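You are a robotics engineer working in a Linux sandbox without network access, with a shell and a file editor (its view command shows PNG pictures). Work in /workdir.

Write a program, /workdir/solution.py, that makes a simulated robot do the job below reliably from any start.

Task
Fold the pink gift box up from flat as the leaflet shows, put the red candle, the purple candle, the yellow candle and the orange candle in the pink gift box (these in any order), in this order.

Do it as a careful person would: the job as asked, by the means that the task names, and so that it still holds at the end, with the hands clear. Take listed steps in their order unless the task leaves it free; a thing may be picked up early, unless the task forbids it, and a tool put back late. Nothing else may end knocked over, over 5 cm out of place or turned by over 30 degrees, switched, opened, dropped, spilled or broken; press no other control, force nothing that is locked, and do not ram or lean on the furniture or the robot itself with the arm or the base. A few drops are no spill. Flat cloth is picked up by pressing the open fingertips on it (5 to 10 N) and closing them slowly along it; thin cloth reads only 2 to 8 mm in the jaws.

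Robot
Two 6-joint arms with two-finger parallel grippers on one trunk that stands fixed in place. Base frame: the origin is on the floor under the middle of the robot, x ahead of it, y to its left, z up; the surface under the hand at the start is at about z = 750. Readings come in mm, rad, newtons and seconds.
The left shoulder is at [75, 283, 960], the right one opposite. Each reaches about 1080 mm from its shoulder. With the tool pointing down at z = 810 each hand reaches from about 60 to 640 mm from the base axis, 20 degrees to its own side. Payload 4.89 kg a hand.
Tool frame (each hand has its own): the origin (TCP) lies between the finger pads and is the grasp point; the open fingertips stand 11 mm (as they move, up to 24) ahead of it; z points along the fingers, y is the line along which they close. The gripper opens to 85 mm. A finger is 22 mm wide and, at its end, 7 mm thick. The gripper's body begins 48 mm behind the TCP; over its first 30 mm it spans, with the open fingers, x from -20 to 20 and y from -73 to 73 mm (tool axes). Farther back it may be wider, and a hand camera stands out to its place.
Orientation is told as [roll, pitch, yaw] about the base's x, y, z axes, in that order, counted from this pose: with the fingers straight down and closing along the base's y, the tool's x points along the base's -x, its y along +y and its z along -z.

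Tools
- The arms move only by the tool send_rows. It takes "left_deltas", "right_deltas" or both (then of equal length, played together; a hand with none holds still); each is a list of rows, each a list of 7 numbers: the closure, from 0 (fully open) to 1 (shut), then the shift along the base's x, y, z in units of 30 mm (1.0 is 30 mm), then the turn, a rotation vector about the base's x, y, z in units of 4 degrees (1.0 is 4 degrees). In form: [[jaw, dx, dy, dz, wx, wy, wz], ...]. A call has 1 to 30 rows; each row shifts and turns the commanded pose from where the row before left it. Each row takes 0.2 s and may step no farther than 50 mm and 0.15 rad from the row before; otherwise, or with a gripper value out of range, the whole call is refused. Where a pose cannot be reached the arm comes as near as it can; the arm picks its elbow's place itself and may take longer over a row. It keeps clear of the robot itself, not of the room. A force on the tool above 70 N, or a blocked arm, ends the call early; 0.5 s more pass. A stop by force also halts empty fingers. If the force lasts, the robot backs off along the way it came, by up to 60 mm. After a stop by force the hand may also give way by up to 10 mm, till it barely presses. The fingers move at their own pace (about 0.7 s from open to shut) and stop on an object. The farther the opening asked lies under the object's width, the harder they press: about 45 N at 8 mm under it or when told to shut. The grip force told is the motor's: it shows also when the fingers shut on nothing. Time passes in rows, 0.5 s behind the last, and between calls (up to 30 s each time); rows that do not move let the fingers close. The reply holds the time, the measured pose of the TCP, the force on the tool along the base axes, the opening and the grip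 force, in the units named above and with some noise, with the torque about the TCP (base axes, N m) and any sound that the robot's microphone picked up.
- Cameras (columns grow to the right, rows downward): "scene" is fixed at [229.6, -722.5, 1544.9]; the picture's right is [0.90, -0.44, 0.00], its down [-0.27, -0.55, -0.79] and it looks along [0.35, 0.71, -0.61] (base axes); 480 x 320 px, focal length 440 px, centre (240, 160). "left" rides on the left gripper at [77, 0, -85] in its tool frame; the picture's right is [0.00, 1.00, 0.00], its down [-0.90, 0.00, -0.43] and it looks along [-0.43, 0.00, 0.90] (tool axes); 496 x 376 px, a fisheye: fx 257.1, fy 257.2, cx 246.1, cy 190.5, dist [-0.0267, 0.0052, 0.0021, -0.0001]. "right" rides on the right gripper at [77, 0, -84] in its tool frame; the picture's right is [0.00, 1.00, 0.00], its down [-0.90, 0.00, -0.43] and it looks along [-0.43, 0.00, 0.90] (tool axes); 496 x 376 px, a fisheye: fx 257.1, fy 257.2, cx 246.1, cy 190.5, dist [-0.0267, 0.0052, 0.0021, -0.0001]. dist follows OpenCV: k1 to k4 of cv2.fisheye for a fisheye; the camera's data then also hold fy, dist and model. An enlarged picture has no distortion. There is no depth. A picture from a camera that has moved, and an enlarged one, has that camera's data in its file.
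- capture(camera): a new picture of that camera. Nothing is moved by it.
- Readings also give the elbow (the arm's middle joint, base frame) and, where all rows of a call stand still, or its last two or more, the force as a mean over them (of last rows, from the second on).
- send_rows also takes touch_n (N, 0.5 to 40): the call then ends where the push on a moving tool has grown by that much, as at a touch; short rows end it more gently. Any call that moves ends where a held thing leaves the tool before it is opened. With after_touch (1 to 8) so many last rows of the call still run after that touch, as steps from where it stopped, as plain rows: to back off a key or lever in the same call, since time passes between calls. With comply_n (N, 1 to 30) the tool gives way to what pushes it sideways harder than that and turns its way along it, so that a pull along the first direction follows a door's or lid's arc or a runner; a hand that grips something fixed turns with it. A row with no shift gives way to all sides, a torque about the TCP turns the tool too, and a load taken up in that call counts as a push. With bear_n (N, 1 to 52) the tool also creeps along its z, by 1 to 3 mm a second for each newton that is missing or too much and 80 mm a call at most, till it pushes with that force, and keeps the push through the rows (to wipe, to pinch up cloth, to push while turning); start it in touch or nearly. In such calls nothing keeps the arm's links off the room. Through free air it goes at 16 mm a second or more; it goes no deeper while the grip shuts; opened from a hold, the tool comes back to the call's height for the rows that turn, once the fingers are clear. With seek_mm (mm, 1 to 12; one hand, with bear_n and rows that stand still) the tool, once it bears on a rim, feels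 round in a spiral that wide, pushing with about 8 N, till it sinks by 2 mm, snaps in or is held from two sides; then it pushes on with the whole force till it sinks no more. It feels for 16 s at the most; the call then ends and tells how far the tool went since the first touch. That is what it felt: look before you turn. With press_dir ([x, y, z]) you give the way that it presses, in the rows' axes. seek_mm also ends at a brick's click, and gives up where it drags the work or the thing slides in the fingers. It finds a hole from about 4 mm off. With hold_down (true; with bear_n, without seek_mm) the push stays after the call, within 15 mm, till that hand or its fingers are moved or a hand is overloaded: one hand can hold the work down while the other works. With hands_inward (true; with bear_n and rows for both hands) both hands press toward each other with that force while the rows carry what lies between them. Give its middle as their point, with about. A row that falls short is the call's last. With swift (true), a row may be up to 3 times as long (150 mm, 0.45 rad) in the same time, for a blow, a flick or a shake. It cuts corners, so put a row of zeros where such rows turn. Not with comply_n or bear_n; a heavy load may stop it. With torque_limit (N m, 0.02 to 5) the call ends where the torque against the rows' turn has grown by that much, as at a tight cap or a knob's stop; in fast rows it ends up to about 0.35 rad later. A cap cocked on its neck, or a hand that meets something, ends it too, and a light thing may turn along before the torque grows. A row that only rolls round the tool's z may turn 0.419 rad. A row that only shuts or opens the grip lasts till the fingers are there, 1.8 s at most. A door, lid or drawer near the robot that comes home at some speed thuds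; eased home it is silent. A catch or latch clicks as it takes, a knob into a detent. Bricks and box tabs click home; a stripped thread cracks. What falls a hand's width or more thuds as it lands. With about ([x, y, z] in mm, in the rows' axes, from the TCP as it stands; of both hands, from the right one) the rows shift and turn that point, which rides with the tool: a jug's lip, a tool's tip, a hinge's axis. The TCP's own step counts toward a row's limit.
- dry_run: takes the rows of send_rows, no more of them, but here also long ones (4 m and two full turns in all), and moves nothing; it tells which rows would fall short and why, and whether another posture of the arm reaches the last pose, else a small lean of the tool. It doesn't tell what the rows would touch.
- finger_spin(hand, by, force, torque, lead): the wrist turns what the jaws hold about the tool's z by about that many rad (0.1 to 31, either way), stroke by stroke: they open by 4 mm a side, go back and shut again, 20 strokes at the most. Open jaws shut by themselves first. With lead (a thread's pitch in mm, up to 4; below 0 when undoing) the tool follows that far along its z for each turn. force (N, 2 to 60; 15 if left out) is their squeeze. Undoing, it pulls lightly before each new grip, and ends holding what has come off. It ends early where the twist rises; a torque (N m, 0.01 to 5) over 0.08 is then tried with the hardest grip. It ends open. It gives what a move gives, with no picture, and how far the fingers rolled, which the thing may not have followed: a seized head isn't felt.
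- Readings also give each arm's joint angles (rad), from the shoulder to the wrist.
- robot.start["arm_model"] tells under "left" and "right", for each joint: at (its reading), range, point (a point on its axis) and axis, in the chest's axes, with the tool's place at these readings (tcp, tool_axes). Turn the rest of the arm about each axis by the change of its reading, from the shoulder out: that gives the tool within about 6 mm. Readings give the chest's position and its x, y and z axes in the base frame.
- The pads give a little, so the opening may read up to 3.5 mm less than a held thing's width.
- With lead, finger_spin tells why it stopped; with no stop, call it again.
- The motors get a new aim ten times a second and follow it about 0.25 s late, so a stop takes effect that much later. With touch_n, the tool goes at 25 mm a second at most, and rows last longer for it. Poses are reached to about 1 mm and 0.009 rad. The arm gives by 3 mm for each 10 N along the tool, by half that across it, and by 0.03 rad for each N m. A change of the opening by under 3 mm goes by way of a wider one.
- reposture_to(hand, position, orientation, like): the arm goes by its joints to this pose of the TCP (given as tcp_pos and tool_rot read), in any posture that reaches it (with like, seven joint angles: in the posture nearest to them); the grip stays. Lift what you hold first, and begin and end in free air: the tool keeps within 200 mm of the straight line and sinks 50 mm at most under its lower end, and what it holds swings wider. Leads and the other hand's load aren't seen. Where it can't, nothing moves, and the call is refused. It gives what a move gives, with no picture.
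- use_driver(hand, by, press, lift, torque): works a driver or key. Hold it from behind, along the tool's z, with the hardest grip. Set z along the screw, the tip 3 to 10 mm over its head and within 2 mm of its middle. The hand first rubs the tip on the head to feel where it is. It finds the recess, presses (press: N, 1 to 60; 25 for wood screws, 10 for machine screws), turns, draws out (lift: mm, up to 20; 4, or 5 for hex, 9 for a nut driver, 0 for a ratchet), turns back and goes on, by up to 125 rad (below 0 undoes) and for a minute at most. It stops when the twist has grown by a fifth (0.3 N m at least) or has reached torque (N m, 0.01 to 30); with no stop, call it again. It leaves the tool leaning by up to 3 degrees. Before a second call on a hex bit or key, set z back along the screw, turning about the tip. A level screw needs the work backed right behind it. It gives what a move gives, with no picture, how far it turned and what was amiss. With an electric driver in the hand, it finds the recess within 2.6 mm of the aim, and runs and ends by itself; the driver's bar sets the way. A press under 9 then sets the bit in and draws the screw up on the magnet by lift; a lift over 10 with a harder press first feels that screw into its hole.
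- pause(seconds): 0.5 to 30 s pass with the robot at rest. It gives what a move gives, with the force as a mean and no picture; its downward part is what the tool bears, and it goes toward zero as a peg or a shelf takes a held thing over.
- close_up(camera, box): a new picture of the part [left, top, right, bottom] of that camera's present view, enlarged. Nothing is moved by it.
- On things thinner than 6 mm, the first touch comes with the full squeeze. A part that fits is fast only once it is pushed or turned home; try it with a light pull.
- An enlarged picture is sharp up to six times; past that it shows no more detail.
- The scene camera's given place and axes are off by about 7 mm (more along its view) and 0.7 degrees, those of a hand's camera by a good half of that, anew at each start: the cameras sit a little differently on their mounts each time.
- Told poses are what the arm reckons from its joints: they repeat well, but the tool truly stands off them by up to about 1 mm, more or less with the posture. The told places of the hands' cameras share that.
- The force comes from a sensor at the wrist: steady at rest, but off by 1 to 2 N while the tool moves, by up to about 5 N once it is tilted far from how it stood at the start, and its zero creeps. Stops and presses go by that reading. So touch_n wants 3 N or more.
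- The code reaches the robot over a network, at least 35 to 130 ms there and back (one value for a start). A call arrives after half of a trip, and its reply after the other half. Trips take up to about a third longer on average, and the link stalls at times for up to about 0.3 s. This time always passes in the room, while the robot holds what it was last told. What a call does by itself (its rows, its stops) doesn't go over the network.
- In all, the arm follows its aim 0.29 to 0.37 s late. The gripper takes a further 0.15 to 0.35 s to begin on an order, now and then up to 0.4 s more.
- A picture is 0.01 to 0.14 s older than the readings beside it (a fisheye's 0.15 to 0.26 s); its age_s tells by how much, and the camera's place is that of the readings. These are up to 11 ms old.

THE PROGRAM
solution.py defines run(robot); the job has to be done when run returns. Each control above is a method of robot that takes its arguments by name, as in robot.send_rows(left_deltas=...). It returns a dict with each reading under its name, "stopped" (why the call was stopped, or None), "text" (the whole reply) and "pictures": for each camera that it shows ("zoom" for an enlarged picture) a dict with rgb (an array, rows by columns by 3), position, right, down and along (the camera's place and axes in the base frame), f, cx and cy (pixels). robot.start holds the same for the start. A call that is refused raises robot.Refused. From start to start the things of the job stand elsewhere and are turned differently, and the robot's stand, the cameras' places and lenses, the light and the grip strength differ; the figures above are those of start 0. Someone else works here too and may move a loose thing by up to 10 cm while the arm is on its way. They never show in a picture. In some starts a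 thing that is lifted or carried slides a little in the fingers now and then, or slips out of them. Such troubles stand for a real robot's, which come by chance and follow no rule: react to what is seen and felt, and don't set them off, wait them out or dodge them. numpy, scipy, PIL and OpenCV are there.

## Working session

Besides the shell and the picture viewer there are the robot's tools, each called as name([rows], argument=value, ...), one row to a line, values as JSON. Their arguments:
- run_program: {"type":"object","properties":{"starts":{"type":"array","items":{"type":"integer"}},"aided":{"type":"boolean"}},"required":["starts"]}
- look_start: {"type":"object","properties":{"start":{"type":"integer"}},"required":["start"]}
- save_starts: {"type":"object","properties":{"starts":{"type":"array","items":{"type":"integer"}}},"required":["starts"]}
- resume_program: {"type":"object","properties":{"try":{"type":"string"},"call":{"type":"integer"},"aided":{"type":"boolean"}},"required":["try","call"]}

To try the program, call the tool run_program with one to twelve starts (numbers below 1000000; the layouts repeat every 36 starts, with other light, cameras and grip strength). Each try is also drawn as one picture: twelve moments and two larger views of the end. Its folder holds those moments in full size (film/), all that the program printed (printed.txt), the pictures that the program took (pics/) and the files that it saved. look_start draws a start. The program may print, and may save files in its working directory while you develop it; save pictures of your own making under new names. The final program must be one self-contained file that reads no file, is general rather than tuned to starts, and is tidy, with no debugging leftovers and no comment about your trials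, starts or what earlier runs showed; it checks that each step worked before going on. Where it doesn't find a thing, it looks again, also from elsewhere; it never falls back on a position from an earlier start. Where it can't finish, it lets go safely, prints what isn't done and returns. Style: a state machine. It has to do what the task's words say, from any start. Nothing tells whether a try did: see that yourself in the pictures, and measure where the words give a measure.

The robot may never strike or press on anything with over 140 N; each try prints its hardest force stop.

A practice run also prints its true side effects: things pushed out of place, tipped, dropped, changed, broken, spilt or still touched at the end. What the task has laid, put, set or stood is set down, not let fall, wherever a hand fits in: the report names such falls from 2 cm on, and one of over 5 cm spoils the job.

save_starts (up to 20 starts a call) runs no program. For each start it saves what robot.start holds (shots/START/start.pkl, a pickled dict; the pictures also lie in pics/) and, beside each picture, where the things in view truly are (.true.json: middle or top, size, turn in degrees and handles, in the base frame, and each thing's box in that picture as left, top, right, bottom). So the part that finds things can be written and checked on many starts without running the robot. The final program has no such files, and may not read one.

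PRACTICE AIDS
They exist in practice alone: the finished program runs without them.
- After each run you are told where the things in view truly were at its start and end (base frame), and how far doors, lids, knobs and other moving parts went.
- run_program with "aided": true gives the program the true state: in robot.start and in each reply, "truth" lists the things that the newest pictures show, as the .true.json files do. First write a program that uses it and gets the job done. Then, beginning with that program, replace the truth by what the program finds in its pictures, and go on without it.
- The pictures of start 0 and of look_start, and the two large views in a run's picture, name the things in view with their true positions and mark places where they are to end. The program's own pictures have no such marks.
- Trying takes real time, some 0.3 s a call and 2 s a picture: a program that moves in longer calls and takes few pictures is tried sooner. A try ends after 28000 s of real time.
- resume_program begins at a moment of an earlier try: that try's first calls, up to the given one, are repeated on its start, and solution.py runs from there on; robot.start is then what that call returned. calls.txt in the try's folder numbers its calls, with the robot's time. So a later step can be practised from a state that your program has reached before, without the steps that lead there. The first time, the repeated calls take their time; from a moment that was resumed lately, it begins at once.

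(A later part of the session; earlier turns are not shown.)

```bash
cd /workdir; cat src/h_job.py
```

```text
# ------------------------------------------------------------------ the job

PIN_FORCE, BRACE = 38.0, 9.0
CREASE_TIME = 6.0
VIEW_HEIGHT = 230.0
MAX_SETBACKS, MAX_STATES = 14, 260


class Job:
    """A state machine: each state is a method that gives the next state, or None at the end."""

    def __init__(self, robot):
        self.robot = robot
        self.hands = Hands(robot)
        self.pictures = [Picture(p) for p in robot.start["pictures"].values()]
        edges = MatEdges(self.pictures)
        desk = edges.desk()
        self.room = Room(desk, edges.leaflet(desk))
        middle = desk.at(200, -DESK_WIDTH / 2)
        self.worker, self.holder = sorted((Arm(hand, robot.start) for hand in HANDS),
                                          key=lambda arm: arm.distance(middle))
        self.planner = Planner(self.room, self.worker, self.holder)
        self.resting = {arm.name: self.planner.resting_pose(arm) for arm in (self.worker, self.holder)}
        self.mounts = {}
        self.box = Box(Frame(middle, desk.yaw + 90), frozenset(), frozenset(), frozenset())
        self.angles = {}
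        self.steps = []
        self.pinning = self.pressing = self.in_hand = None
        self.packed = set()
        self.shifts = self.setbacks = 0

    def run(self):
        state = self.survey
        for _ in range(MAX_STATES):
            try:
                state = state()
            except (Setback, self.robot.Refused) as trouble:
                print("setback in %s: %s" % (state.__name__, trouble))
                self.setbacks += 1
                state = self.recover
            if state is None or self.setbacks > MAX_SETBACKS:
                break
        self.finish()

    # -------------------------------------------------------------- getting about and looking

    def other_shape(self, arm):
        other = self.holder if arm is self.worker else self.worker
        return other.shape([self.hands.aim[other.name]])

    def travel(self, arm, goal, rest=0):
        """Lift a hand clear of the work and take it to a pose in free air."""
        start = self.hands.aim[arm.name].at_height(HOVER)
        poses = [start] + self.planner.route(arm, start, goal, self.other_shape(arm))
        self.hands.go(arm.name, poses, rest=rest)

    def withdraw(self, arm):
        if arm is self.holder:
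            self.pinning = None
        if norm(self.hands.aim[arm.name].tcp - self.resting[arm.name].tcp) > 20:
            self.travel(arm, self.resting[arm.name])

    def picture(self, camera):
        mount = self.mounts.get(camera, np.zeros(6))
        picture = Picture(self.hands.picture(camera), mount).classify(self.room.desk)
        return picture.hide(self.other_shape(self.holder if camera == self.holder.name else self.worker))

    def snap(self, hand):
        """A new picture; the candles that it shows are noted."""
        picture = self.picture(hand)
        self.note_candles(picture)
        return picture

    def note_candles(self, picture):
        area = self.room.area()
        for colour in CANDLES:
            known = self.room.candles.get(colour)
            found = find_candle(picture, colour, area)
            if found is None:
                if known is not None and not self.pinning and picture.shows_empty(known):
                    del self.room.candles[colour]
                continue
            foot, share = found
            slant = norm((foot - picture.position)[:2]) / (picture.position[2] - TABLE)
            if known is None or norm(foot - known) > 22 or (share > 0.6 and slant < 1.0):
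                self.room.candles[colour] = foot

    def view(self, arm, point, cameras, height, aside=62):
        """Take a hand over a point, with the camera on the first of these sides that suits."""
        other = self.other_shape(arm)
        if self.pinning:
            other = self.holder.shape([self.pinning.at_height(h) for h in (0, 40, HOVER, 1.5 * HOVER)])
        self.travel(arm, self.planner.view(arm, point, cameras, height, aside, other), rest=2)

    def view_box(self, attempt=0):
        """Take the worker's camera over the box; a later attempt looks from another side."""
        frame = self.box.frame
        wish = self.hands.aim[self.worker.name].camera + 180 * (attempt > 0)
        cameras = sorted(frame.yaw + np.arange(0, 360, 45),
                         key=lambda c: abs(wrap(c - wish)) + 110 * abs(cos(c - frame.yaw))
                         + 0.5 * abs(wrap(c - self.worker.home(frame.origin))))
        self.view(self.worker, frame.origin, cameras, VIEW_HEIGHT + 30 * attempt,
                  aside=30 if len(self.box.raised) == 2 else 62)

    def locate(self, pictures, box, calibrate=False):
        """The box as these pictures show it, and its walls' angles; None if they don't."""
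        area = self.room.area()
        area[self.room.leaflet.into(area)[..., 0] > -5] = self.room.desk.at(-900)
        yaws = box.frame.yaw + (np.arange(-30, 31, 15) if box.raised else np.arange(-90, 90, 15))
        frame = search_box(pictures, box, area, yaws)
        if frame is None:
            return None
        frame, angles, mount, agreeing = fit_box(pictures, box.placed(frame), calibrate)
        if agreeing < 30 * len(pictures) ** 0.5:
            return None
        if calibrate:
            self.mounts[self.worker.name] = mount
        return box.placed(frame), angles

    def look_at_box(self, *guesses, go_there=True):
        """Find the box in one of these states, the likeliest first; looks from elsewhere if need be."""
        for attempt in range(4):
            if go_there or attempt:
                self.view_box(attempt)
            pictures = [self.snap(self.worker.name)]
            found = list(filter(None, (self.locate(pictures, guess) for guess in guesses)))
            if found:
                scores = [card_score(pictures, box) - 70 * i for i, (box, _) in enumerate(found)]
                self.box, self.angles = found[np.argmax(scores)]
                if norm(self.box.frame.origin - guesses[0].frame.origin) < 40 or attempt:
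                    return
        raise Setback("the box is not to be seen")

    def confirm_box(self, hand):
        """A glance from close by, before a hand goes down into the box."""
        pictures, frame = [self.picture(hand)], self.box.frame
        beside_it = [self.box.placed(Frame(frame.origin + r * heading(a), frame.yaw))
                     for r in (20, 45, 80) for a in range(0, 360, 30)]
        if max(card_score(pictures, box) for box in beside_it) > card_score(pictures, self.box) + 1500:
            raise Setback("the box has been moved")

    # -------------------------------------------------------------- states: finding and planning

    def survey(self):
        """Find the leaflet, the blank and the candles, and learn how the worker's camera sits."""
        self.withdraw(self.holder)
        desk, pictures = self.room.desk, []
        middle = desk.at(190, -DESK_WIDTH / 2)
        sides = sorted((desk.yaw + 90, desk.yaw - 90),
                       key=lambda c: abs(wrap(c - self.hands.aim[self.worker.name].camera)))
        for camera, height in ((sides[0], 270), (desk.yaw + 180, 170), (sides[1], 270)):
            self.view(self.worker, middle + 50 * heading(camera) * (height > 200), [camera], height)
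            pictures.append(self.picture(self.worker.name))
        self.room.leaflet = MatEdges(self.pictures + pictures).leaflet(desk)
        found = self.locate(pictures, self.box, calibrate=True)
        if found is None:
            raise Setback("the blank is not to be seen")
        self.box, self.angles = found
        for picture in pictures:
            self.note_candles(picture)
        return self.decide

    def look(self):
        self.withdraw(self.holder)
        self.look_at_box(self.box)
        return self.decide

    def search(self):
        """Look round the desk for candles whose place is not known."""
        desk = self.room.desk
        scene = self.picture("scene")
        hints = [find_candle(scene, c, self.room.area()) for c in CANDLES if c not in self.room.candles]
        spots = ((150, -160), (150, -600), (330, -160), (330, -600), (200, -370))
        for point in [hint[0] for hint in hints if hint] + [desk.at(*spot) for spot in spots]:
            if len(self.room.candles) < len(CANDLES):
                arm, other = sorted((self.worker, self.holder), key=lambda a: a.distance(point))
                self.withdraw(other)
                self.view(arm, point, arm.home(point) + np.array([0, 90, -90]), 260)
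                self.snap(arm.name)
        lost = [colour for colour in CANDLES if colour not in self.room.candles]
        if lost:
            raise Setback("cannot find the %s candle" % lost[0])
        return self.decide

    def in_the_way(self, box, plan):
        return [colour for colour, foot in self.room.candles.items()
                if self.planner.room_for_candles(box, plan, foot[None])[0] < 6]

    def decide(self):
        """Plan the folds that are left and choose what comes first."""
        if len(self.room.candles) < len(CANDLES) and self.setbacks < MAX_SETBACKS // 2:
            return self.search
        if len(self.box.closed) == 2:
            return self.pack
        plan = self.planner.next_fold(self.box, restless=self.shifts < 3)
        if plan is None:
            raise Setback("no place from which to fold")
        self.steps = [(self.box, plan)]
        if self.in_the_way(self.box, plan):
            return self.clear
        if len(plan.way) > 1:
            self.shifts += 1
            return self.drag if self.box.raised else self.slide
        return self.pin

    def clear(self):
        """Stand a candle that is in the way of the next fold aside."""
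        box, plan = self.steps[0]
        steps = self.steps + self.planner.all_folds(plan.after)
        colour = self.in_the_way(box, plan)[0]
        self.carry(colour, lambda: self.planner.parking(colour, box, steps))
        return self.look

    # -------------------------------------------------------------- states: moving the box

    def slide(self):
        """Press on the flat blank and draw it along; it follows by a little over a half."""
        hand, way = self.worker.name, self.steps[0][1].way
        shift = np.append(way[-1, :2] - way[0, :2], 0)
        stroke = shift * min(1 / 0.6, 190 / norm(shift))
        point = self.box.frame.origin - 0.2 * stroke
        pose = pin_pose(point, self.worker.home(point), 0)
        self.press(self.worker, pose, 15)
        self.hands.shift(hand, stroke, step=10)
        self.hands.shift(hand, 30 * Z)
        self.box = self.box.placed(Frame(way[-1], way[-1, 2]))
        return self.look

    def drag(self):
        """Take the box by a raised wall and slide it round on the table."""
        hand, plan = self.worker.name, self.steps[0][1]
        side, camera = plan.grip
        grip = wall_grip(self.box, side, camera, 40)
        self.travel(self.worker, grip.at_height(HOVER), rest=2)
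        self.confirm_box(hand)
        self.hands.go(hand, [grip], step=12, touch_n=8)
        self.hands.go(hand, [wall_grip(self.box, side, camera, 0)], rest=3)
        if self.hands.grip(hand, 0) < 0.8:
            raise Setback("the wall is not between the fingers")
        boxes = [self.box.placed(Frame(place, place[2])) for place in plan.way]
        stop = self.hands.move(hand, [wall_grip(box, side, camera) for box in boxes], step=20)
        held = self.hands.aim[hand]
        self.box = min(boxes, key=lambda box: abs(wrap(box.frame.yaw + camera - held.camera))
                       + norm(wall_grip(box, side, camera).tcp - held.tcp))
        self.hands.release(hand, 30)
        self.hands.shift(hand, 50 * Z, step=20)
        if stop:
            raise Setback("the box did not get to its place: " + stop)
        return self.look

    # -------------------------------------------------------------- states: folding

    def press(self, arm, pose, force):
        """Set shut fingers on the card and press it on the table."""
        hand = arm.name
        self.travel(arm, pose.at_height(HOVER))
        self.hands.go(hand, [pose.shifted(5 * Z)], step=5, rest=3, touch_n=10)
        self.hands.settle(hand)
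        self.hands.go(hand, [pose.shifted(-force / STIFFNESS * Z)], step=3, rest=3)
        if not self.hands.load(hand, force * Z, 3):
            raise Setback("the %s hand finds no support under the card" % hand)

    def brace(self, sideways=0 * X):
        """Keep the holder's press up, and lean it against the worker's push."""
        self.pressing = sideways + PIN_FORCE * Z
        self.hands.load(self.holder.name, self.pressing, 2.5)

    def pin(self):
        """Pin the box with the holder and make sure that it still lies as planned."""
        planned, plan = self.steps[0]
        self.pinning = plan.stance.pin
        self.view_box()
        self.press(self.holder, self.pinning, PIN_FORCE)
        self.look_at_box(planned, go_there=False)
        if self.box.frame.apart(planned.frame) > 9 or self.in_the_way(planned, plan):
            return self.look
        self.shifts = 0
        kind, end = plan.stance.part
        if kind == "wall":
            return self.fold_wall
        return self.fold_flap if {(end, 1), (end, -1)} <= self.box.tucked else self.fold_ears

    def stroke(self, poses, **how):
        """A folding stroke.  Card that springs off the fingers stops the robot; then it goes on."""
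        hand = self.worker.name
        for attempt in range(4):
            stop = self.hands.move(hand, poses, **how)
            if stop is None:
                return
            if attempt and "left the tool" not in stop:
                break
            self.hands.load(self.holder.name, self.pressing, 3)
            tcp, width = self.hands.position(hand), self.hands.width(hand)
            nearest = np.argmin([norm(p.tcp - tcp) + 0.3 * abs(p.opening - width) for p in poses])
            poses = poses[min(nearest + 1, len(poses) - 1):]
        raise Setback("a stroke was stopped: " + stop)

    def lift_edge(self, hinge, length, camera, force, radius, angle, hold):
        """Push on a flat panel's edge and take it up by friction, so that it stays ajar."""
        hand, inward = self.worker.name, -hinge.u
        self.travel(self.worker, beside(hinge, length + 7, HOVER, camera))
        self.hands.go(hand, [beside(hinge, length + 7, 6, camera)], step=15, rest=3)
        self.hands.settle(hand)
        self.hands.go(hand, [beside(hinge, length + 7, -1.2, camera)], step=2, rest=3)
        for _ in range(3):
            if self.hands.force(hand)[2] < 2:
                self.hands.shift(hand, -1.1 * Z, rest=3)
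        # The fingertips pass just over the table, since they catch if they rub on it.
        self.hands.shift(hand, Z * (0.3 + self.hands.force(hand)[2] / STIFFNESS), rest=1)
        self.hands.shift(hand, 8.5 * inward, step=2, rest=3)
        self.hands.load(hand, -force * inward, 1 + force / 12)
        start = self.hands.aim[hand]

        def arc(a, r=radius):
            return start.shifted((radius - r * cos(a)) * inward + r * sin(a) * Z)

        self.stroke([arc(a) for a in range(4, angle + 1, 4)], rest=hold)
        self.stroke([arc(36, radius + 28)], step=10)

    def fold_wall(self):
        """Raise a long wall and bend it in far enough to stay upright."""
        stance, hand = self.steps[0][1].stance, self.worker.name
        side, (camera, lift_u, bend_u) = stance.part[1], stance.choices
        lifting, hinge = self.box.wall_hinge(side, lift_u), self.box.wall_hinge(side, bend_u)
        self.brace(-BRACE * hinge.u)
        self.lift_edge(lifting, WALL, camera, 19, WALL - 19 / 2.9, 44, 5)
        upright = wall_upright(hinge, camera)
        self.stroke([beside(hinge, 60, 40, camera), upright[0]], step=15, rest=1)
        self.hands.settle(hand)
        self.stroke(upright)
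        self.stroke(wall_over(hinge, camera, range(96, 157, 6)), step=6, rest=2)
        self.hands.wait(CREASE_TIME)
        self.stroke(wall_over(hinge, camera, range(156, 70, -15), off=3.4), step=12)
        before, after = self.box, self.box.with_more(raised=side)
        self.look_at_box(after, before)
        if side not in self.box.raised or self.angles[side] < 72:
            self.box = self.box._replace(raised=before.raised)
            raise Setback("the long wall does not stand")
        return self.look

    def right_wall(self, end, side, camera):
        """Push a long wall back upright, till its ear bears on the floor of the box."""
        over, outside, against = wall_nudge(self.box, end, side, camera)
        self.travel(self.worker, over)
        self.stroke([outside], step=12, rest=3)
        self.hands.settle(self.worker.name)
        self.stroke([against], step=8, rest=3)
        self.hands.load(self.worker.name, 5 * side * self.box.frame.v, 1.6, steps=4)
        self.stroke([outside], step=20)

    def fold_ears(self):
        """Turn both ears of an end in."""
        stance = self.steps[0][1].stance
        end, before = stance.part[1], self.box
        self.brace()
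        for side, camera in zip(SIGNS, stance.choices):
            sweep = ear_sweep(before, end, side, camera, range(-40, 151, 10))
            self.travel(self.worker, sweep[0].at_height(HOVER))
            self.stroke(sweep[:1], step=15)
            self.stroke(sweep[1:], rest=1)
            self.hands.wait(CREASE_TIME)
            self.stroke(ear_sweep(before, end, side, camera, (135, 120, 105, 90)))
            if not before.closed:
                self.right_wall(end, side, camera)
        sets = [{(end, side) for side in sides} for sides in (SIGNS, (1,), (-1,), ())]
        others = {ear for ear in before.tucked if ear[0] != end}
        self.look_at_box(*(before._replace(tucked=frozenset(ears | others)) for ears in sets))
        if not sets[0] <= self.box.tucked:
            raise Setback("an ear is not turned in")
        return self.fold_flap

    def lock(self, hinge, camera):
        """Pinch an end wall shut and press on its rim; tells if the tabs went home."""
        hand, clicks = self.worker.name, self.hands.clicks
        pinch = [astride(hinge, 2 - width, 5.5, width, camera) for width in (26, 22, 18, 14, 10)]
        self.stroke(pinch + [pinch[-1].opened(0)], rest=3)
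        self.stroke([astride(hinge, -13.4, 6, 20, camera)], rest=2)
        self.stroke([astride(hinge, -13.4, 72, 20, camera)], step=20)
        self.stroke([astride(hinge, -6, 66, 0, camera)], rest=3)
        self.stroke([astride(hinge, -6, 48, 0, camera)], step=2, rest=4)
        self.hands.load(hand, 21 * Z, 3, steps=2)
        rim = self.hands.position(hand)[2] - finger_length(0) - TABLE
        self.stroke([astride(hinge, -6, HOVER, 0, camera)], step=15)
        return self.hands.clicks > clicks or rim < WALL + CARD

    def fold_flap(self):
        """Raise the end wall, roll its inner half over the ears and lock its tabs."""
        stance, hand = self.steps[0][1].stance, self.worker.name
        end, (camera, twist) = stance.part[1], stance.choices[2]
        hinge = self.box.end_hinge(end)
        self.brace()
        self.lift_edge(hinge, FLAP, camera, 8, 52, 48, 8)
        upright = flap_upright(hinge, camera)
        self.stroke(upright[:1], step=15, rest=1)
        self.hands.settle(hand)
        self.stroke(upright[1:] + flap_regrip(hinge, camera, twist))
        camera += twist
        self.stroke(flap_over(hinge, camera), step=4, rest=1)
        locked = self.lock(hinge, camera)
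        for _ in range(2):
            if not locked:
                self.stroke([astride(hinge, -44, HOVER, 60, camera)], rest=2)
                self.stroke([astride(hinge, -44, 30, 60, camera), flap_over(hinge, camera)[-1]], step=6)
                locked = self.lock(hinge, camera)
        before = self.box
        self.look_at_box(before.with_more(closed=end), before)
        if end not in self.box.closed:
            raise Setback("the end wall did not come up")
        if not locked:
            print("the tabs of an end wall do not go into their slots")
            self.box = before
            return None
        return self.look

    # -------------------------------------------------------------- states: the candles

    def take_candle(self, colour, targets):
        """Grip a candle; gives the plan for carrying it."""
        for _ in range(4):
            planned = self.room.candles[colour]
            goals, merits = targets()
            transfer = self.planner.transfer(colour, self.box, goals, merits, self.resting)
            if transfer is None:
                raise Setback("no way to carry the %s candle" % colour)
            arm, hand = transfer.arm, transfer.arm.name
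            self.withdraw(self.holder if arm is self.worker else self.worker)
            self.travel(arm, transfer.grip.shifted(HOVER * Z), rest=2)
            self.hands.settle(hand)
            for height, slack in ((38, 14), (0, 14)):
                found = find_candle(self.snap(hand), colour, self.room.area())
                if found is None:
                    self.room.candles.pop(colour, None)
                    raise Setback("the %s candle is gone" % colour)
                self.room.candles[colour] = found[0]
                if norm(found[0] - planned) > slack:
                    break
                grip = transfer.grip.shifted(found[0] - planned)
                self.hands.go(hand, [grip.at_height(self.hands.aim[hand].tip[2] - TABLE)])
                self.hands.go(hand, [grip.shifted(height * Z)], step=10, rest=2,
                              **({} if height else {"touch_n": 8}))
            else:
                if not 34 < self.hands.grip(hand, 2 * CANDLE_R) < 56:
                    raise Setback("the %s candle is not in the fingers" % colour)
                self.in_hand = (arm, colour, self.hands.aim[hand])
                return transfer
        raise Setback("the %s candle does not stay put" % colour)

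    def set_down(self, arm, pose):
        """Lower a held candle till it stands, and let it go."""
        hand = arm.name
        stop = (self.hands.move(hand, [pose.shifted(7 * Z)], step=5, touch_n=5)
                or self.hands.move(hand, [pose.shifted(-6 * Z)], step=1.5, touch_n=4))
        if self.hands.width(hand) < 30:
            raise Setback("the candle slipped out")
        if stop is None or self.hands.position(hand)[2] - pose.tcp[2] > 20:
            raise Setback("the candle does not stand where it should")
        self.hands.release(hand, self.hands.width(hand) + 10)
        self.in_hand = None
        self.hands.shift(hand, HOVER * Z, step=20)

    def carry(self, colour, targets):
        """Take a candle to the best of the places that `targets` gives."""
        self.packed.discard(colour)
        transfer = self.take_candle(colour, targets)
        arm, goal = transfer.arm, transfer.goal.opened(2 * CANDLE_R)
        start = self.hands.aim[arm.name]
        poses = [start.shifted(70 * Z)]
        poses += self.planner.route(arm, poses[0], goal.shifted(70 * Z), self.other_shape(arm))
        self.hands.go(arm.name, self.planner.kept_low(arm, poses, self.box, colour, self.other_shape(arm)),
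                      step=25, rest=2)
        foot = Frame(goal.tcp + 9.5 * along_fingers(goal.camera, goal.lean), 0).origin
        if self.inside(foot):
            self.confirm_box(arm.name)
        self.set_down(arm, goal)
        self.room.candles[colour] = foot

    def inside(self, foot):
        u, v, _ = abs(self.box.frame.into(foot))
        return u < HALF_U - 25 and v < HALF_V - 15

    def pack(self):
        """Put the next candle in the box; one that is too far for that is first brought nearer."""
        self.packed = {c for c, foot in self.room.candles.items() if c in self.packed and self.inside(foot)}
        left = [colour for colour in self.room.candles if colour not in self.packed]
        if not left:
            return None
        colour = min(left, key=lambda c: norm(self.room.candles[c] - self.box.frame.origin))
        if self.planner.transfer(colour, self.box, *self.planner.seats(colour, self.box), self.resting):
            self.carry(colour, lambda: self.planner.seats(colour, self.box))
            self.packed.add(colour)
        elif self.worker.distance(self.room.candles[colour]) > 880:
            self.carry(colour, lambda: self.planner.parking(colour, self.box, []))
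        else:
            raise Setback("no room for the %s candle" % colour)
        return self.look

    # -------------------------------------------------------------- states: trouble and the end

    def let_go(self):
        """Put back a candle that is still held, open the fingers and lift both hands."""
        if self.in_hand:
            (arm, colour, taken), self.in_hand = self.in_hand, None
            if self.hands.width(arm.name) > 30:
                self.travel(arm, taken.shifted(70 * Z))
                self.set_down(arm, taken)
            else:
                self.room.candles.pop(colour, None)
        for hand in HANDS:
            if self.hands.gripping[hand]:
                self.hands.release(hand, min(self.hands.width(hand) + 20, 85))
        for arm in (self.worker, self.holder):
            self.hands.move(arm.name, [self.hands.aim[arm.name].at_height(HOVER + 40)], step=12)

    def recover(self):
        self.let_go()
        return self.look if self.mounts else self.survey

    def finish(self):
        """Take the hands away and tell what isn't done."""
        try:
            self.let_go()
            for arm in (self.holder, self.worker):
                self.withdraw(arm)
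        except (Setback, self.robot.Refused) as trouble:
            print("the hands could not be taken back:", trouble)
        undone = ["the box is not folded"] * (len(self.box.closed) < 2)
        undone += ["the %s candle is not in the box" % c for c in CANDLES if c not in self.packed]
        print("not done: " + "; ".join(undone) if undone else "done")


def run(robot):
    Job(robot).run()
```

```bash
cd /workdir; cat dev/trace.py dev/resume.py dev/lg.sh dev/flapstat.py dev/liftstat.py; cat /tmp/x1.py
```

```text
# ---- development tracing
import time as _time, pickle as _pickle
np.set_printoptions(precision=1, suppress=True, linewidth=220)
_T = {}
_CK = [0.0]
def _truth(r):
    _CK[0] = r.get('clock') or _CK[0]
    for t in r.get('truth') or []:
        o = _T.get(t['name'])
        if o and 'centre' in t and (t['name'].endswith('candle') or t['name'] == 'pink gift box') and norm(np.subtract(o['centre'], t['centre'])) > 12:
            _log('  MOVED', t['name'], np.subtract(t['centre'], o['centre']), 'since t%.0f' % o['clock'])
    for t in r.get('truth') or []: _T[t['name'].replace('pink gift box ', '')] = dict(t, clock=_CK[0])
def _ang():
    if 'pink gift box' not in _T: return ''
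    sh = lambda n: ''.join(w[0] for w in n.split())
    return ' '.join('%s=%g' % (sh(n), round(t['now'])) for n, t in sorted(_T.items()) if 'now' in t and abs(t['now']) > 1.5)
_LOG = open('log.txt', 'w')
def _log(*a): print(*a, file=_LOG, flush=True)
_take = Hands.take
_N = [0]
def take(self, r):
    _N[0] += 1; _truth(r); out = _take(self, r)
    if 'left_tcp_pos' in r and 'pictures' in r and not r['pictures'] or 'left_tcp_pos' in r:
        import sys; f = sys._getframe(1); names = []
        while f and len(names) < 5:
            if f.f_code.co_name not in ('move', 'go', 'wrapped', 'run', 'inner', '<module>'): names.append('%s:%d' % (f.f_code.co_name, f.f_lineno))
            f = f.f_back
        w = _J[0].worker.name if _J else 'left'; h = 'right' if w == 'left' else 'left'
        loc = _J[0].box.frame.into(self.position(w)) if _J else ''
        _log('   #%d t%.1f %s' % (_N[0], r['clock'], '<'.join(names[:3])), 'W', loc, self.force(w), 'w%.1f' % self.width(w), 'H', self.force(h), _ang(), r.get('heard') or '', ('STOP ' + r['stopped']) if r.get('stopped') else '')
    for l in (r.get('text') or '').split('\n'):
        if 'out of reach' in l or 'short' in l or 'clear' in l: _log('   !!', l[:250])
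    return out
Hands.take = take
_J = []
def _wrap(name):
    fn = getattr(Job, name)
    def wrapped(self, *a, **k):
        if not _J: _J.append(self)
        t = _time.time(); _log('STATE', name, '#%d' % _N[0], 't%.0f' % self.hands.reply['clock'])
        _pickle.dump({k: (tuple(v) if k == 'box' else v) for k, v in dict(box=self.box._replace(frame=place_of(self.box.frame)), desk=place_of(self.room.desk), leaflet=place_of(self.room.leaflet), candles=self.room.candles, mounts=self.mounts, packed=self.packed).items()}, open('state_%d.pkl' % _N[0], 'wb'))
        r = fn(self, *a, **k)
        if name == 'decide' and self.steps and r.__name__ not in ('pack', 'search'):
            p = self.steps[0][1]; s = p.stance
            _log('  plan', s.part, 'c%.0f' % s.clearance, 'move', p.way[-1] - p.way[0], p.grip, 'pin', self.box.placed(Frame(p.way[-1], p.way[-1, 2])).frame.into(s.pin.tip), 'cam %.0f lean %d' % (wrap(s.pin.camera - p.way[-1, 2]), s.pin.lean), np.round(s.choices[1:] if s.part[0] == 'wall' else []), 'real %.1f' % (_time.time() - t))
        return r
    wrapped.__name__ = name
    setattr(Job, name, wrapped)
for _n in 'survey look search decide clear slide drag pin fold_wall fold_ears fold_flap pack recover finish'.split(): _wrap(_n)
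_locate = Job.locate
def locate(self, pictures, box, calibrate=False):
    r = _locate(self, pictures, box, calibrate); b = _T.get('pink gift box')
    if r:
        e = ('err %s %.1f' % (r[0].frame.into(b['centre'])[:2], wrap(b['yaw'] - r[0].frame.yaw, 180)) + ' age %.0f' % (self.hands.reply['clock'] - b['clock'])) if b else ''
        _log('  locate', sorted(box.raised), sorted(box.tucked), sorted(box.closed), place_of(r[0].frame), 'ang', np.array(list(r[1].values())), 'n', _A[0], 'score %.0f' % card_score(pictures, r[0]), e, self.mounts[self.worker.name].round(2).tolist() if calibrate else '')
    else: _log('  locate failed', _A[0])
    return r
Job.locate = locate
_confirm = Job.confirm_box
def confirm_box(self, hand):
    global card_score
    cs = card_score; got = []
    card_score = lambda *a: got.append(cs(*a)) or got[-1]
    try: _confirm(self, hand)
    finally:
        card_score = cs; _log('  confirm gain', max(got[:-1]) - got[-1] if len(got) > 1 else got)
Job.confirm_box = confirm_box
_A = [0]; _fit = fit_box
def fit_box(*a, **k):
    r = _fit(*a, **k); _A[0] = r[3]; return r
_note = Job.note_candles
def note_candles(self, picture):
    _note(self, picture)
    _log('  candles', ' '.join('%s%s%s' % (c[0], self.room.desk.into(f)[:2].round(), ('e%.0f' % norm((f - _T[c + ' candle']['centre'])[:2])) if c + ' candle' in _T else '') for c, f in self.room.candles.items()))
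Job.note_candles = note_candles
_print = print
def print(*a, **k):
    _print(*a, **k)
    if 'file' not in k: _print('PRINT', *a, file=_LOG, flush=True)
def run(robot):
    _truth(robot.start); t = _time.time(); j = Job(robot); _J.append(j)
    _log('worker', j.worker.name, 'desk', place_of(j.room.desk), 'rest', {h: p.tcp for h, p in j.resting.items()})
    j.run(); print('t', j.hands.reply['clock'], 'real %.0f' % (_time.time() - t))


def resumed(robot, folder, call, start):
    st = _pickle.load(open('/workdir/runs/%s/state_%d.pkl' % (folder, call), 'rb'))
    s0 = _pickle.load(open('/workdir/shots/%d/start.pkl' % (start % 36), 'rb'))
    j = Job.__new__(Job); j.robot = robot; j.hands = Hands(robot); j.pictures = []
    F = lambda p: Frame(p, p[2])
    j.room = Room(F(st['desk']), F(st['leaflet'])); j.room.candles = st['candles']
    middle = j.room.desk.at(200, -DESK_WIDTH / 2)
    j.worker, j.holder = sorted((Arm(h, s0) for h in HANDS), key=lambda a: a.distance(middle))
    j.planner = Planner(j.room, j.worker, j.holder)
    j.resting = {a.name: j.planner.resting_pose(a) for a in (j.worker, j.holder)}
    j.mounts = st['mounts']; b = st['box']; j.box = Box(F(b[0]), *b[1:]); j.angles = {1: 90, -1: 90}; j.steps = []
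    j.pinning = j.pressing = j.in_hand = None; j.packed = st['packed']; j.shifts = j.setbacks = 0
    _J.append(j); _truth(robot.start)
    return j
#!/bin/bash
# lg.sh run from to : compact log
awk "/$2/,/$3/" /workdir/runs/$1/log.txt | sed -E 's/<_run_code:[0-9]+//; s/stroke:[0-9]+<//; s/shift:[0-9]+<//; s/<(pack|clear):[0-9]+//; s/  +/ /g; s/the commanded pose is now the measured one//' | cut -c1-${4:-210}
import re,sys,glob
for r in sorted(sum((glob.glob('/workdir/runs/%s'%a) for a in sys.argv[1:]),[])):
    L=open(r+'/log.txt').read().split('\n'); i=0; err=''
    for i,l in enumerate(L):
        if 'locate' in l and 'err' in l and not 'locate' in L[i-1]: err=re.search(r'err (\[.*?\])',l)[1]
        if l.startswith('STATE fold_flap'):
            seq=[]; 
            for m in L[i+1:]:
                if not m.startswith('   #'): break
                seq.append(m)
            before=dict(re.findall(r'([lr](?:iw|wt|ow))=(\d+)',seq[0])); k=[c for c in 'lr' if c+'iw' not in before]
            out=[]
            for m in seq:
                d=dict(re.findall(r'([lr](?:iw|wt|ow))=(\d+)',m)); c=[c for c in k if c+'iw' in d]
                if c: c=c[0]; out.append('%s/%s'%(d[c+'iw'],d.get(c+'wt',0)))
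            u=float(re.search(r'W \[\s*(\S+)',seq[0])[1])
            print(r.split('/')[-1][4:],'%+d'%(1 if u>0 else -1),err,' '.join(out[:2]+out[3:9]),out[-1])
import re,sys,glob,numpy as np
rows=[]
for r in sorted(sum((glob.glob('/workdir/runs/%s'%a) for a in sys.argv[1:]),[])):
    L=open(r+'/log.txt').read().split('\n')
    for i,l in enumerate(L):
        if l.startswith('STATE fold_flap'):
            seq=[]
            for m in L[i+1:]:
                if not m.startswith('   #'): break
                seq.append(m)
            k=[j for j,m in enumerate(seq) if 'stroke' in m and 'lift_edge' in m][0]
            def rd(m):
                a=re.search(r'W \[(.*?)\] \[(.*?)\]',m); return np.array(a[1].split(),float),np.array(a[2].split(),float)
            (p0,f0),(p1,f1)=rd(seq[k-1]),rd(seq[k]); b=dict(re.findall(r'([lr](?:iw|wt))=(\d+)',seq[0]))
            d=[v for n,v in re.findall(r'([lr](?:iw|wt))=(\d+)',seq[k]) if n not in b]
            rows.append((int(d[1]),'%s %s/%s f0 %.1f %.1f f1 %.1f %.1f z0 %.1f du %.1f dz %.1f'%(r.split('start')[1],*d[:2],np.hypot(*f0[:2]),f0[2],np.hypot(*f1[:2]),f1[2],p0[2],abs(p0[0])-abs(p1[0]),p1[2]-p0[2])))
for _,s in sorted(rows): print(s)


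def run(robot):
    j = resumed(robot, '046_start55', 173, 55); H = j.hands; hand = j.worker.name
    hinge = j.box.end_hinge(-1); cam = H.aim[hand].camera
    H.aim[hand] = H.aim[hand].opened(40); H.aim[j.holder.name] = H.aim[j.holder.name].opened(0)
    H.settle(hand)
    def show(tag):
        print(tag, H.force(hand) @ hinge.axes,  [round(_T[k]['now']) for k in ('left outer wall', 'left wall top', 'left inner wall')], H.reply.get('heard') or '')
    way = ((56, 74.5, 0), (40, 68, 0), (22, 66, 0), (12, 66, 0), (6, 65.5, 0), (0, 65, 0), (-6, 64, 0), (-11, 63, 0), (10, 70, 0), (56, 74.5, 0), (56, 74.5, 40))
    for s in way:
        H.move(hand, [astride(hinge, *s, cam)], step=4, rest=2); show(s)
        if s[0] in (6, -11): H.picture(hand)
    for i, p in enumerate(flap_over(hinge, cam)):
        H.move(hand, [p], step=4, rest=1); show(i)
    j.pressing = 38 * Z; j.hands.zero[j.holder.name] = 0 * Z
    print(j.lock(hinge, cam)); show('end')
```

```bash
cd /workdir; python dev/liftstat.py '04[56]_start*'; python dev/flapstat.py '04[56]_start*' | sort -k5 | head -50; dev/lg.sh 046_start55 "STATE fold_flap #17" "STATE look" 230
```

```text
55 35/14 f0 9.0 -0.3 f1 9.7 6.0 z0 24.1 du 17.3 dz 40.4
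55 33/16 f0 9.1 -0.5 f1 8.5 5.3 z0 24.5 du 17.3 dz 40.7
46 31/17 f0 7.3 1.1 f1 7.7 4.3 z0 24.2 du 16.9 dz 40.7
15 31/18 f0 7.5 0.5 f1 6.7 3.1 z0 24.4 du 17.5 dz 40.8
15 32/18 f0 8.8 -0.5 f1 7.2 4.4 z0 24.6 du 17.6 dz 40.7
17 31/18 f0 8.3 0.1 f1 8.5 4.2 z0 23.9 du 17.2 dz 40.8
34 34/18 f0 8.4 -0.1 f1 6.0 2.9 z0 24.8 du 18.7 dz 39.4
36 32/18 f0 6.7 -0.1 f1 9.4 6.3 z0 24.1 du 17.5 dz 40.5
57 32/18 f0 7.2 0.8 f1 7.5 4.8 z0 25.5 du 17.9 dz 40.9
57 32/18 f0 8.2 0.4 f1 7.0 3.8 z0 25.9 du 17.3 dz 40.4
34 31/19 f0 7.9 -0.0 f1 5.4 2.9 z0 24.6 du 17.8 dz 40.1
46 29/19 f0 7.7 -0.3 f1 6.9 3.8 z0 24.3 du 17.1 dz 40.7
48 30/19 f0 6.5 -0.0 f1 7.2 3.0 z0 24.8 du 17.6 dz 39.6
18 29/20 f0 8.2 1.0 f1 8.5 4.9 z0 23.5 du 16.9 dz 40.3
40 28/20 f0 6.6 -0.1 f1 8.3 4.5 z0 23.9 du 17.3 dz 40.9
49 29/20 f0 8.1 -0.3 f1 8.3 4.2 z0 24.9 du 17.1 dz 40.6
56 31/20 f0 7.9 -0.1 f1 6.3 3.4 z0 23.9 du 18.4 dz 40.7
50 27/21 f0 8.6 0.1 f1 8.4 5.3 z0 24.4 du 17.3 dz 40.4
50 28/21 f0 8.5 0.3 f1 6.8 3.4 z0 23.6 du 17.2 dz 40.6
36 27/22 f0 8.2 0.0 f1 6.4 3.5 z0 24.2 du 17.7 dz 39.6
43 26/22 f0 7.3 0.3 f1 7.3 3.2 z0 22.3 du 16.6 dz 40.7
43 27/22 f0 7.1 0.4 f1 7.7 3.1 z0 22.6 du 16.8 dz 40.0
17 25/23 f0 7.9 -0.4 f1 7.0 2.8 z0 24.1 du 17.1 dz 39.9
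18 25/23 f0 8.0 0.1 f1 7.9 4.0 z0 23.6 du 16.9 dz 40.7
44 26/23 f0 7.7 0.1 f1 6.2 3.3 z0 24.1 du 17.6 dz 40.4
48 26/23 f0 8.1 0.1 f1 7.3 3.9 z0 24.4 du 17.2 dz 40.7
14 25/24 f0 8.7 -0.4 f1 6.5 2.5 z0 24.3 du 17.4 dz 40.0
56 25/24 f0 8.2 -0.2 f1 6.1 2.3 z0 24.1 du 17.3 dz 40.7
41 24/25 f0 9.0 -0.7 f1 6.5 3.8 z0 25.3 du 17.4 dz 40.4
9 25/25 f0 7.8 -0.6 f1 6.7 2.6 z0 24.6 du 18.1 dz 39.9
14 20/26 f0 7.1 0.7 f1 7.8 4.4 z0 24.3 du 16.1 dz 40.1
44 16/31 f0 7.6 0.2 f1 6.8 3.5 z0 25.1 du 16.8 dz 40.1
40 17/32 f0 8.9 0.1 f1 6.2 3.0 z0 25.2 du 17.6 dz 39.2
49 17/32 f0 9.6 -0.3 f1 6.9 4.1 z0 25.3 du 17.7 dz 40.8
9 17/32 f0 6.8 -0.0 f1 6.2 2.9 z0 25.2 du 17.5 dz 40.2
41 17/33 f0 7.3 0.7 f1 5.3 3.3 z0 24.8 du 18.3 dz 39.5
start50 -1 [ 1.8 -0.1] 27/21 9/6 28/27 25/24 25/26 60/98 108/72 102/77 90/89
start40 +1 [ 0.8 -0.3] 17/32 4/12 14/36 12/33 12/36 58/99 108/72 102/78 91/88
start40 -1 [ 0.5 -0.5] 28/20 10/6 29/24 25/21 27/24 58/98 109/71 102/77 91/88
start56 +1 [ 0.9 -0.5] 31/20 12/6 31/23 29/21 30/23 58/98 108/72 102/76 92/87
start36 +1 [ 0.1 -0.6] 32/18 13/5 35/20 32/18 34/20 58/97 111/69 109/70 89/90
start43 +1 [ 0.3 -1.4] 27/22 10/7 28/28 25/24 26/26 57/99 108/72 104/75 91/88
start17 -1 [ 0.3 -1.4] 31/18 12/5 36/21 32/18 33/20 58/98 108/72 102/76 90/90
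start14 -1 [ 1.8 -2.4] 20/26 6/9 19/34 17/31 16/32 60/98 108/72 102/77 91/88
start57 -1 [ 2.3 -3.1] 32/18 12/4 36/21 32/18 35/20 61/98 109/71 103/76 91/88
start43 +1 [ 0.5 -4.3] 26/22 9/7 28/30 27/29 29/36 59/98 108/72 103/76 91/88
start44 +1 [-0.  -1.6] 16/31 3/12 13/45 13/47 13/59 58/98 108/72 103/76 91/88
start49 -1 [-0.1 -0.7] 17/32 4/12 14/39 13/37 12/39 58/99 109/72 102/77 89/90
start9 +1 [-0.9  0.6] 17/32 4/12 14/41 12/38 12/39 59/99 108/72 102/77 91/88
start41 +1 [-0.3 -0.5] 17/33 4/13 14/42 14/43 14/56 60/98 109/71 103/76 90/89
start41 -1 [0.7 0.9] 24/25 8/8 23/31 21/29 21/31 58/99 109/71 104/75 92/88
start18 +1 [-0.7  1.1] 25/23 9/8 23/27 20/24 22/27 59/98 109/71 102/77 91/88
start17 +1 [1.7 0.1] 25/23 9/8 25/28 22/24 24/28 56/99 109/71 102/77 87/92
start14 +1 [0.5 0.9] 25/24 9/8 23/28 21/25 22/29 58/98 109/71 103/76 90/90
start56 +1 [-0.  -1.6] 25/24 9/8 24/31 21/28 22/30 57/99 108/72 101/78 88/92
start9 +1 [-0.6 -1.4] 25/25 9/9 23/32 21/29 21/30 60/98 108/72 102/77 91/88
start44 -1 [-0.5 -0.7] 26/23 10/8 25/26 21/22 24/27 58/99 109/71 102/77 88/92
start48 +1 [-1.9 -0.8] 26/23 9/8 24/30 22/27 21/28 58/99 108/72 102/78 90/89
start36 +1 [-0.5  1.4] 27/22 10/8 26/25 24/22 25/26 57/99 108/72 101/78 85/94
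start50 +1 [0.7 1.6] 28/21 10/7 29/25 25/21 26/24 57/99 108/72 102/77 90/89
start46 -1 [1.  1.4] 29/19 11/6 31/22 28/20 29/22 60/98 109/71 103/76 91/88
start18 -1 [-0.5 -2.9] 29/20 10/6 27/20 25/18 29/22 65/90 109/72 102/76 85/94
start49 -1 [0.6 0.1] 29/20 10/6 32/24 28/21 29/24 58/99 109/72 102/77 86/93
start48 -1 [1.9 1.2] 30/19 12/6 31/21 28/18 30/22 60/98 109/72 102/77 90/89
start46 +1 [-0.6  2.7] 31/17 12/4 33/17 28/14 33/18 60/98 110/71 103/76 90/89
start15 -1 [-0.8  1.1] 31/18 12/5 33/21 30/18 31/21 59/98 109/71 102/77 89/90
start34 -1 [-0.3  0.4] 31/19 12/6 32/22 29/19 30/21 60/98 108/72 102/77 91/88
start15 +1 [-0.8  0.4] 32/18 12/4 36/20 31/16 33/19 60/98 108/72 103/76 91/88
start57 +1 [1.4 1.5] 32/18 13/5 36/18 34/16 37/19 57/98 109/72 104/75 89/90
start55 +1 [0.4 1.3] 33/16 13/2 38/16 35/14 37/16 58/98 109/71 104/75 86/93
start34 +1 [-0.1  0.4] 34/18 14/5 33/19 31/17 33/19 60/98 108/72 103/76 91/88
start55 -1 [-0.6 -1.1] 35/14 14/2 40/14 35/12 39/15 135/17 123/56 124/46 75/27
STATE fold_flap #173 t447
 #174 t453.3 travel:1271<lift_edge:1517<fold_flap:1608 W [-227.3 -1.7 104.9] [-0.9 -0.5 0. ] w0.0 H [-0.5 0. 37.7] bw=90 fw=86 lbe=85 lfe=85 rbe=90 rfe=90 riw=86 row=90 rwt=93 
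 #175 t455.6 lift_edge:1518<fold_flap:1608 W [-227.7 -1.7 30.7] [-0.3 -0.7 0.5] w0.0 H [-0.4 0.3 37.3] bw=90 fw=86 lbe=85 lfe=85 rbe=90 rfe=90 riw=86 row=90 rwt=93 
 #176 t457.7 lift_edge:1520<fold_flap:1608 W [-227.5 0.3 24. ] [-0.5 -0.2 1.5] w0.0 H [-0.2 0.4 37.2] bw=90 fw=86 lbe=85 lfe=85 rbe=90 rfe=90 riw=86 row=90 rwt=93 
 #177 t459.2 lift_edge:1523<fold_flap:1608 W [-227.5 0.3 24. ] [0.4 0.1 5.1] w0.0 H [-0.1 0.6 37. ] bw=90 fw=86 lbe=85 lfe=85 rbe=90 rfe=90 riw=86 row=90 rwt=93 
 #178 t460.3 lift_edge:1525<fold_flap:1608 W [-227.5 -0.2 24.2] [-0.5 -0.3 -0.5] w0.0 H [-0.2 0.4 37.1] bw=90 fw=86 lbe=85 lfe=85 rbe=90 rfe=90 riw=86 row=90 rwt=93 
 #179 t462.6 lift_edge:1526<fold_flap:1608 W [-220.1 0.2 24.5] [-1.4 5.1 -0.6] w0.0 H [-0.4 0.2 37.2] bw=90 fw=86 lbe=85 lfe=85 rbe=90 rfe=90 riw=86 row=90 rwt=93 
 #180 t464.0 load:1197<lift_edge:1527 W [-220.1 0.3 24. ] [-4.8 5.5 0.6] w0.0 H [-0.3 0.2 37.1] bw=90 fw=86 lbe=85 lfe=85 rbe=90 rfe=90 riw=86 row=90 rwt=93 
 #181 t465.5 load:1197<lift_edge:1527 W [-219.9 0.2 24.5] [-1.2 6.7 -0.3] w0.0 H [-0.4 0.1 37.1] bw=90 fw=86 lbe=85 lfe=85 rbe=90 rfe=90 riw=86 row=90 rwt=93 
 #182 t467.0 load:1197<lift_edge:1527 W [-219.8 0.2 24.1] [-3.6 8.2 -0.3] w0.0 H [-0.4 0. 37.1] bw=90 fw=86 lbe=85 lfe=85 rbe=90 rfe=90 riw=86 row=90 rwt=93 
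 #183 t471.7 lift_edge:1533<fold_flap:1608 W [-202.5 0.3 64.5] [-5.4 8.1 6. ] w0.0 H [-0.3 -0.2 36.9] bw=90 fw=86 lbe=85 lfe=85 liw=35 lwt=14 rbe=90 rfe=90 riw=86 row=90 rwt=93 
 #184 t473.2 lift_edge:1534<fold_flap:1608 W [-230.2 0.4 71.4] [ 0.5 -0.5 -0.4] w0.0 H [-0.8 -0.4 37.4] bw=90 fw=86 lbe=85 lfe=85 liw=14 lwt=2 rbe=90 rfe=90 riw=86 row=90 rwt=93 
 #185 t474.7 fold_flap:1610 W [-225.3 -0. 27.9] [-0.5 0.3 0.4] w0.0 H [-1.1 -0.5 38.3] bw=90 fw=86 lbe=85 lfe=85 liw=14 lwt=2 rbe=90 rfe=90 riw=86 row=90 rwt=93 
 #186 t479.8 fold_flap:1612 W [-156.7 0.2 98.5] [-1. 0.8 -0.2] w0.0 H [ 0.5 -2.6 37.9] bw=90 fw=86 lbe=85 lfe=85 liw=40 low=37 lwt=14 rbe=90 rfe=90 riw=86 row=90 rwt=93 
 #187 t484.7 fold_flap:1612 W [-174.2 0.9 97.3] [ 0.3 0.1 -0.2] w40.5 H [ 0.2 -2.6 37.7] bw=90 fw=86 lbe=85 lfe=85 liw=35 low=44 lwt=12 rbe=90 rfe=90 riw=86 row=90 rwt=93 
 #188 t490.0 fold_flap:1614 W [-101.6 -0. 97.8] [0.5 1.2 2.2] w40.5 H [ 0.5 -2.2 37.8] bw=90 fw=86 lbe=90 lfe=90 liw=39 low=90 lwt=15 rbe=90 rfe=90 riw=86 row=90 rwt=93 
 #189 t495.1 fold_flap:1614 W [-86.9 0.1 30.2] [ 0.9 -1.4 1. ] w31.5 H [ 0.2 -2.1 37.7] bw=90 fw=86 lbe=90 lfe=90 liw=135 low=90 lwt=17 rbe=90 rfe=90 riw=86 row=90 rwt=93 
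 #190 t498.6 lock:1592<fold_flap:1615 W [-96.7 -0.3 27.2] [ 1.9 -3.4 -3. ] w9.2 H [-0.9 0.2 37.4] bw=90 fw=86 lbe=90 lfe=90 liw=123 low=91 lwt=56 rbe=90 rfe=90 riw=86 row=90 rwt=93 
 #191 t500.7 lock:1593<fold_flap:1615 W [-94.9 0.2 30.3] [ 0.4 -1.6 -1.8] w20.0 H [-0.3 0. 37.1] bw=90 fw=86 lbe=90 lfe=90 liw=124 low=90 lwt=46 rbe=90 rfe=90 riw=86 row=90 rwt=93 
 #192 t502.2 lock:1594<fold_flap:1615 W [-94.9 -0. 96.4] [ 0.6 0.1 -1.7] w20.0 H [-0.4 0. 37.6] bw=90 fw=86 lbe=87 lfe=86 liw=75 low=52 lwt=27 rbe=90 rfe=90 riw=86 row=90 rwt=93 
 #193 t503.7 lock:1595<fold_flap:1615 W [-93.2 -0.2 91.7] [-2.3 1.8 4.2] w9.2 H [-0.6 -0.1 37.5] bw=90 fw=86 lbe=87 lfe=85 liw=75 low=50 lwt=28 rbe=90 rfe=90 riw=86 row=90 rwt=93 
 #194 t507.0 lock:1596<fold_flap:1615 W [-91.3 0.3 80.2] [-5. -2.3 20.6] w0.0 H [-0. 0.3 37. ] bw=90 fw=87 lbe=86 lfe=87 liw=92 low=42 lwt=32 rbe=90 rfe=90 riw=86 row=90 rwt=93 
 #195 t508.5 load:1197<lock:1597 W [-91.2 0.2 80.2] [ 0.7 -1. 20.7] w0.0 H [-0.3 0.3 37.3] bw=90 fw=87 lbe=86 lfe=89 liw=92 low=42 lwt=32 rbe=90 rfe=90 riw=86 row=90 rwt=93 
 #196 t509.7 lock:1599<fold_flap:1615 W [-91.8 -1. 87.2] [ 0.3 -0.1 0.2] w0.0 H [ 0. -0.5 2.5] bw=90 fw=87 lbe=86 lfe=85 liw=82 low=40 lwt=28 rbe=90 rfe=90 riw=86 row=90 rwt=93 STOP stopped in row 3 (left hand): the held thing lef
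 #197 t512.1 load:1197<stroke:1508 W [-91.8 -1.5 87. ] [ 0.7 0. -0.4] w0.0 H [-5.3 -4.3 26.8] bw=90 fw=87 lbe=86 lfe=85 liw=82 low=40 lwt=28 rbe=90 rfe=90 riw=86 row=90 rwt=93 
 #198 t514.0 load:1197<stroke:1508 W [-91.8 -1.6 87. ] [ 0.8 -0.2 -0.3] w0.0 H [-2.4 -1.2 31.8] bw=90 fw=87 lbe=86 lfe=85 liw=82 low=40 lwt=28 rbe=90 rfe=90 riw=86 row=90 rwt=93 
 #199 t515.7 load:1197<stroke:1508 W [-91.8 -1.6 87. ] [ 0.8 0.2 -0.7] w0.0 H [-1.2 -2.2 36. ] bw=90 fw=87 lbe=86 lfe=85 liw=82 low=40 lwt=28 rbe=90 rfe=90 riw=86 row=90 rwt=93 
 #200 t517.2 load:1197<stroke:1508 W [-91.8 -1.6 87. ] [ 0.9 0. -0.5] w0.0 H [-0.3 0.2 37.4] bw=90 fw=87 lbe=86 lfe=85 liw=82 low=40 lwt=28 rbe=90 rfe=90 riw=86 row=90 rwt=93 
 #201 t518.3 lock:1599<fold_flap:1615 W [-92.7 -0.3 104.2] [ 0.9 -0.7 -1.7] w0.0 H [-0.4 -0.1 38.1] bw=90 fw=87 lbe=86 lfe=85 liw=75 low=40 lwt=27 rbe=90 rfe=90 riw=86 row=90 rwt=93 
 #202 t520.9 travel:1271<view:1309<view_box:1318 W [-17.6 92.7 254.2] [ 0.5 -0.2 -0.8] w0.0 H [-0.6 0.3 37.6] bw=90 fw=87 lbe=86 lfe=85 liw=75 low=40 lwt=27 rbe=90 rfe=90 riw=86 row=90 rwt=93 
 candles r[ 144. -102.]e1 p[245. -58.]e1 y[ 306. -676.]e0 o[ 244. -167.]e1
 locate [-1, 1] [(-1, -1), (-1, 1), (1, -1), (1, 1)] [-1, 1] [434.6 231.7 -65.3] ang [92.6 90.8] n 43 score 11340 err [36.1 0.3] 0.3 age 0 
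 locate failed 25
STATE look #203 t521
```

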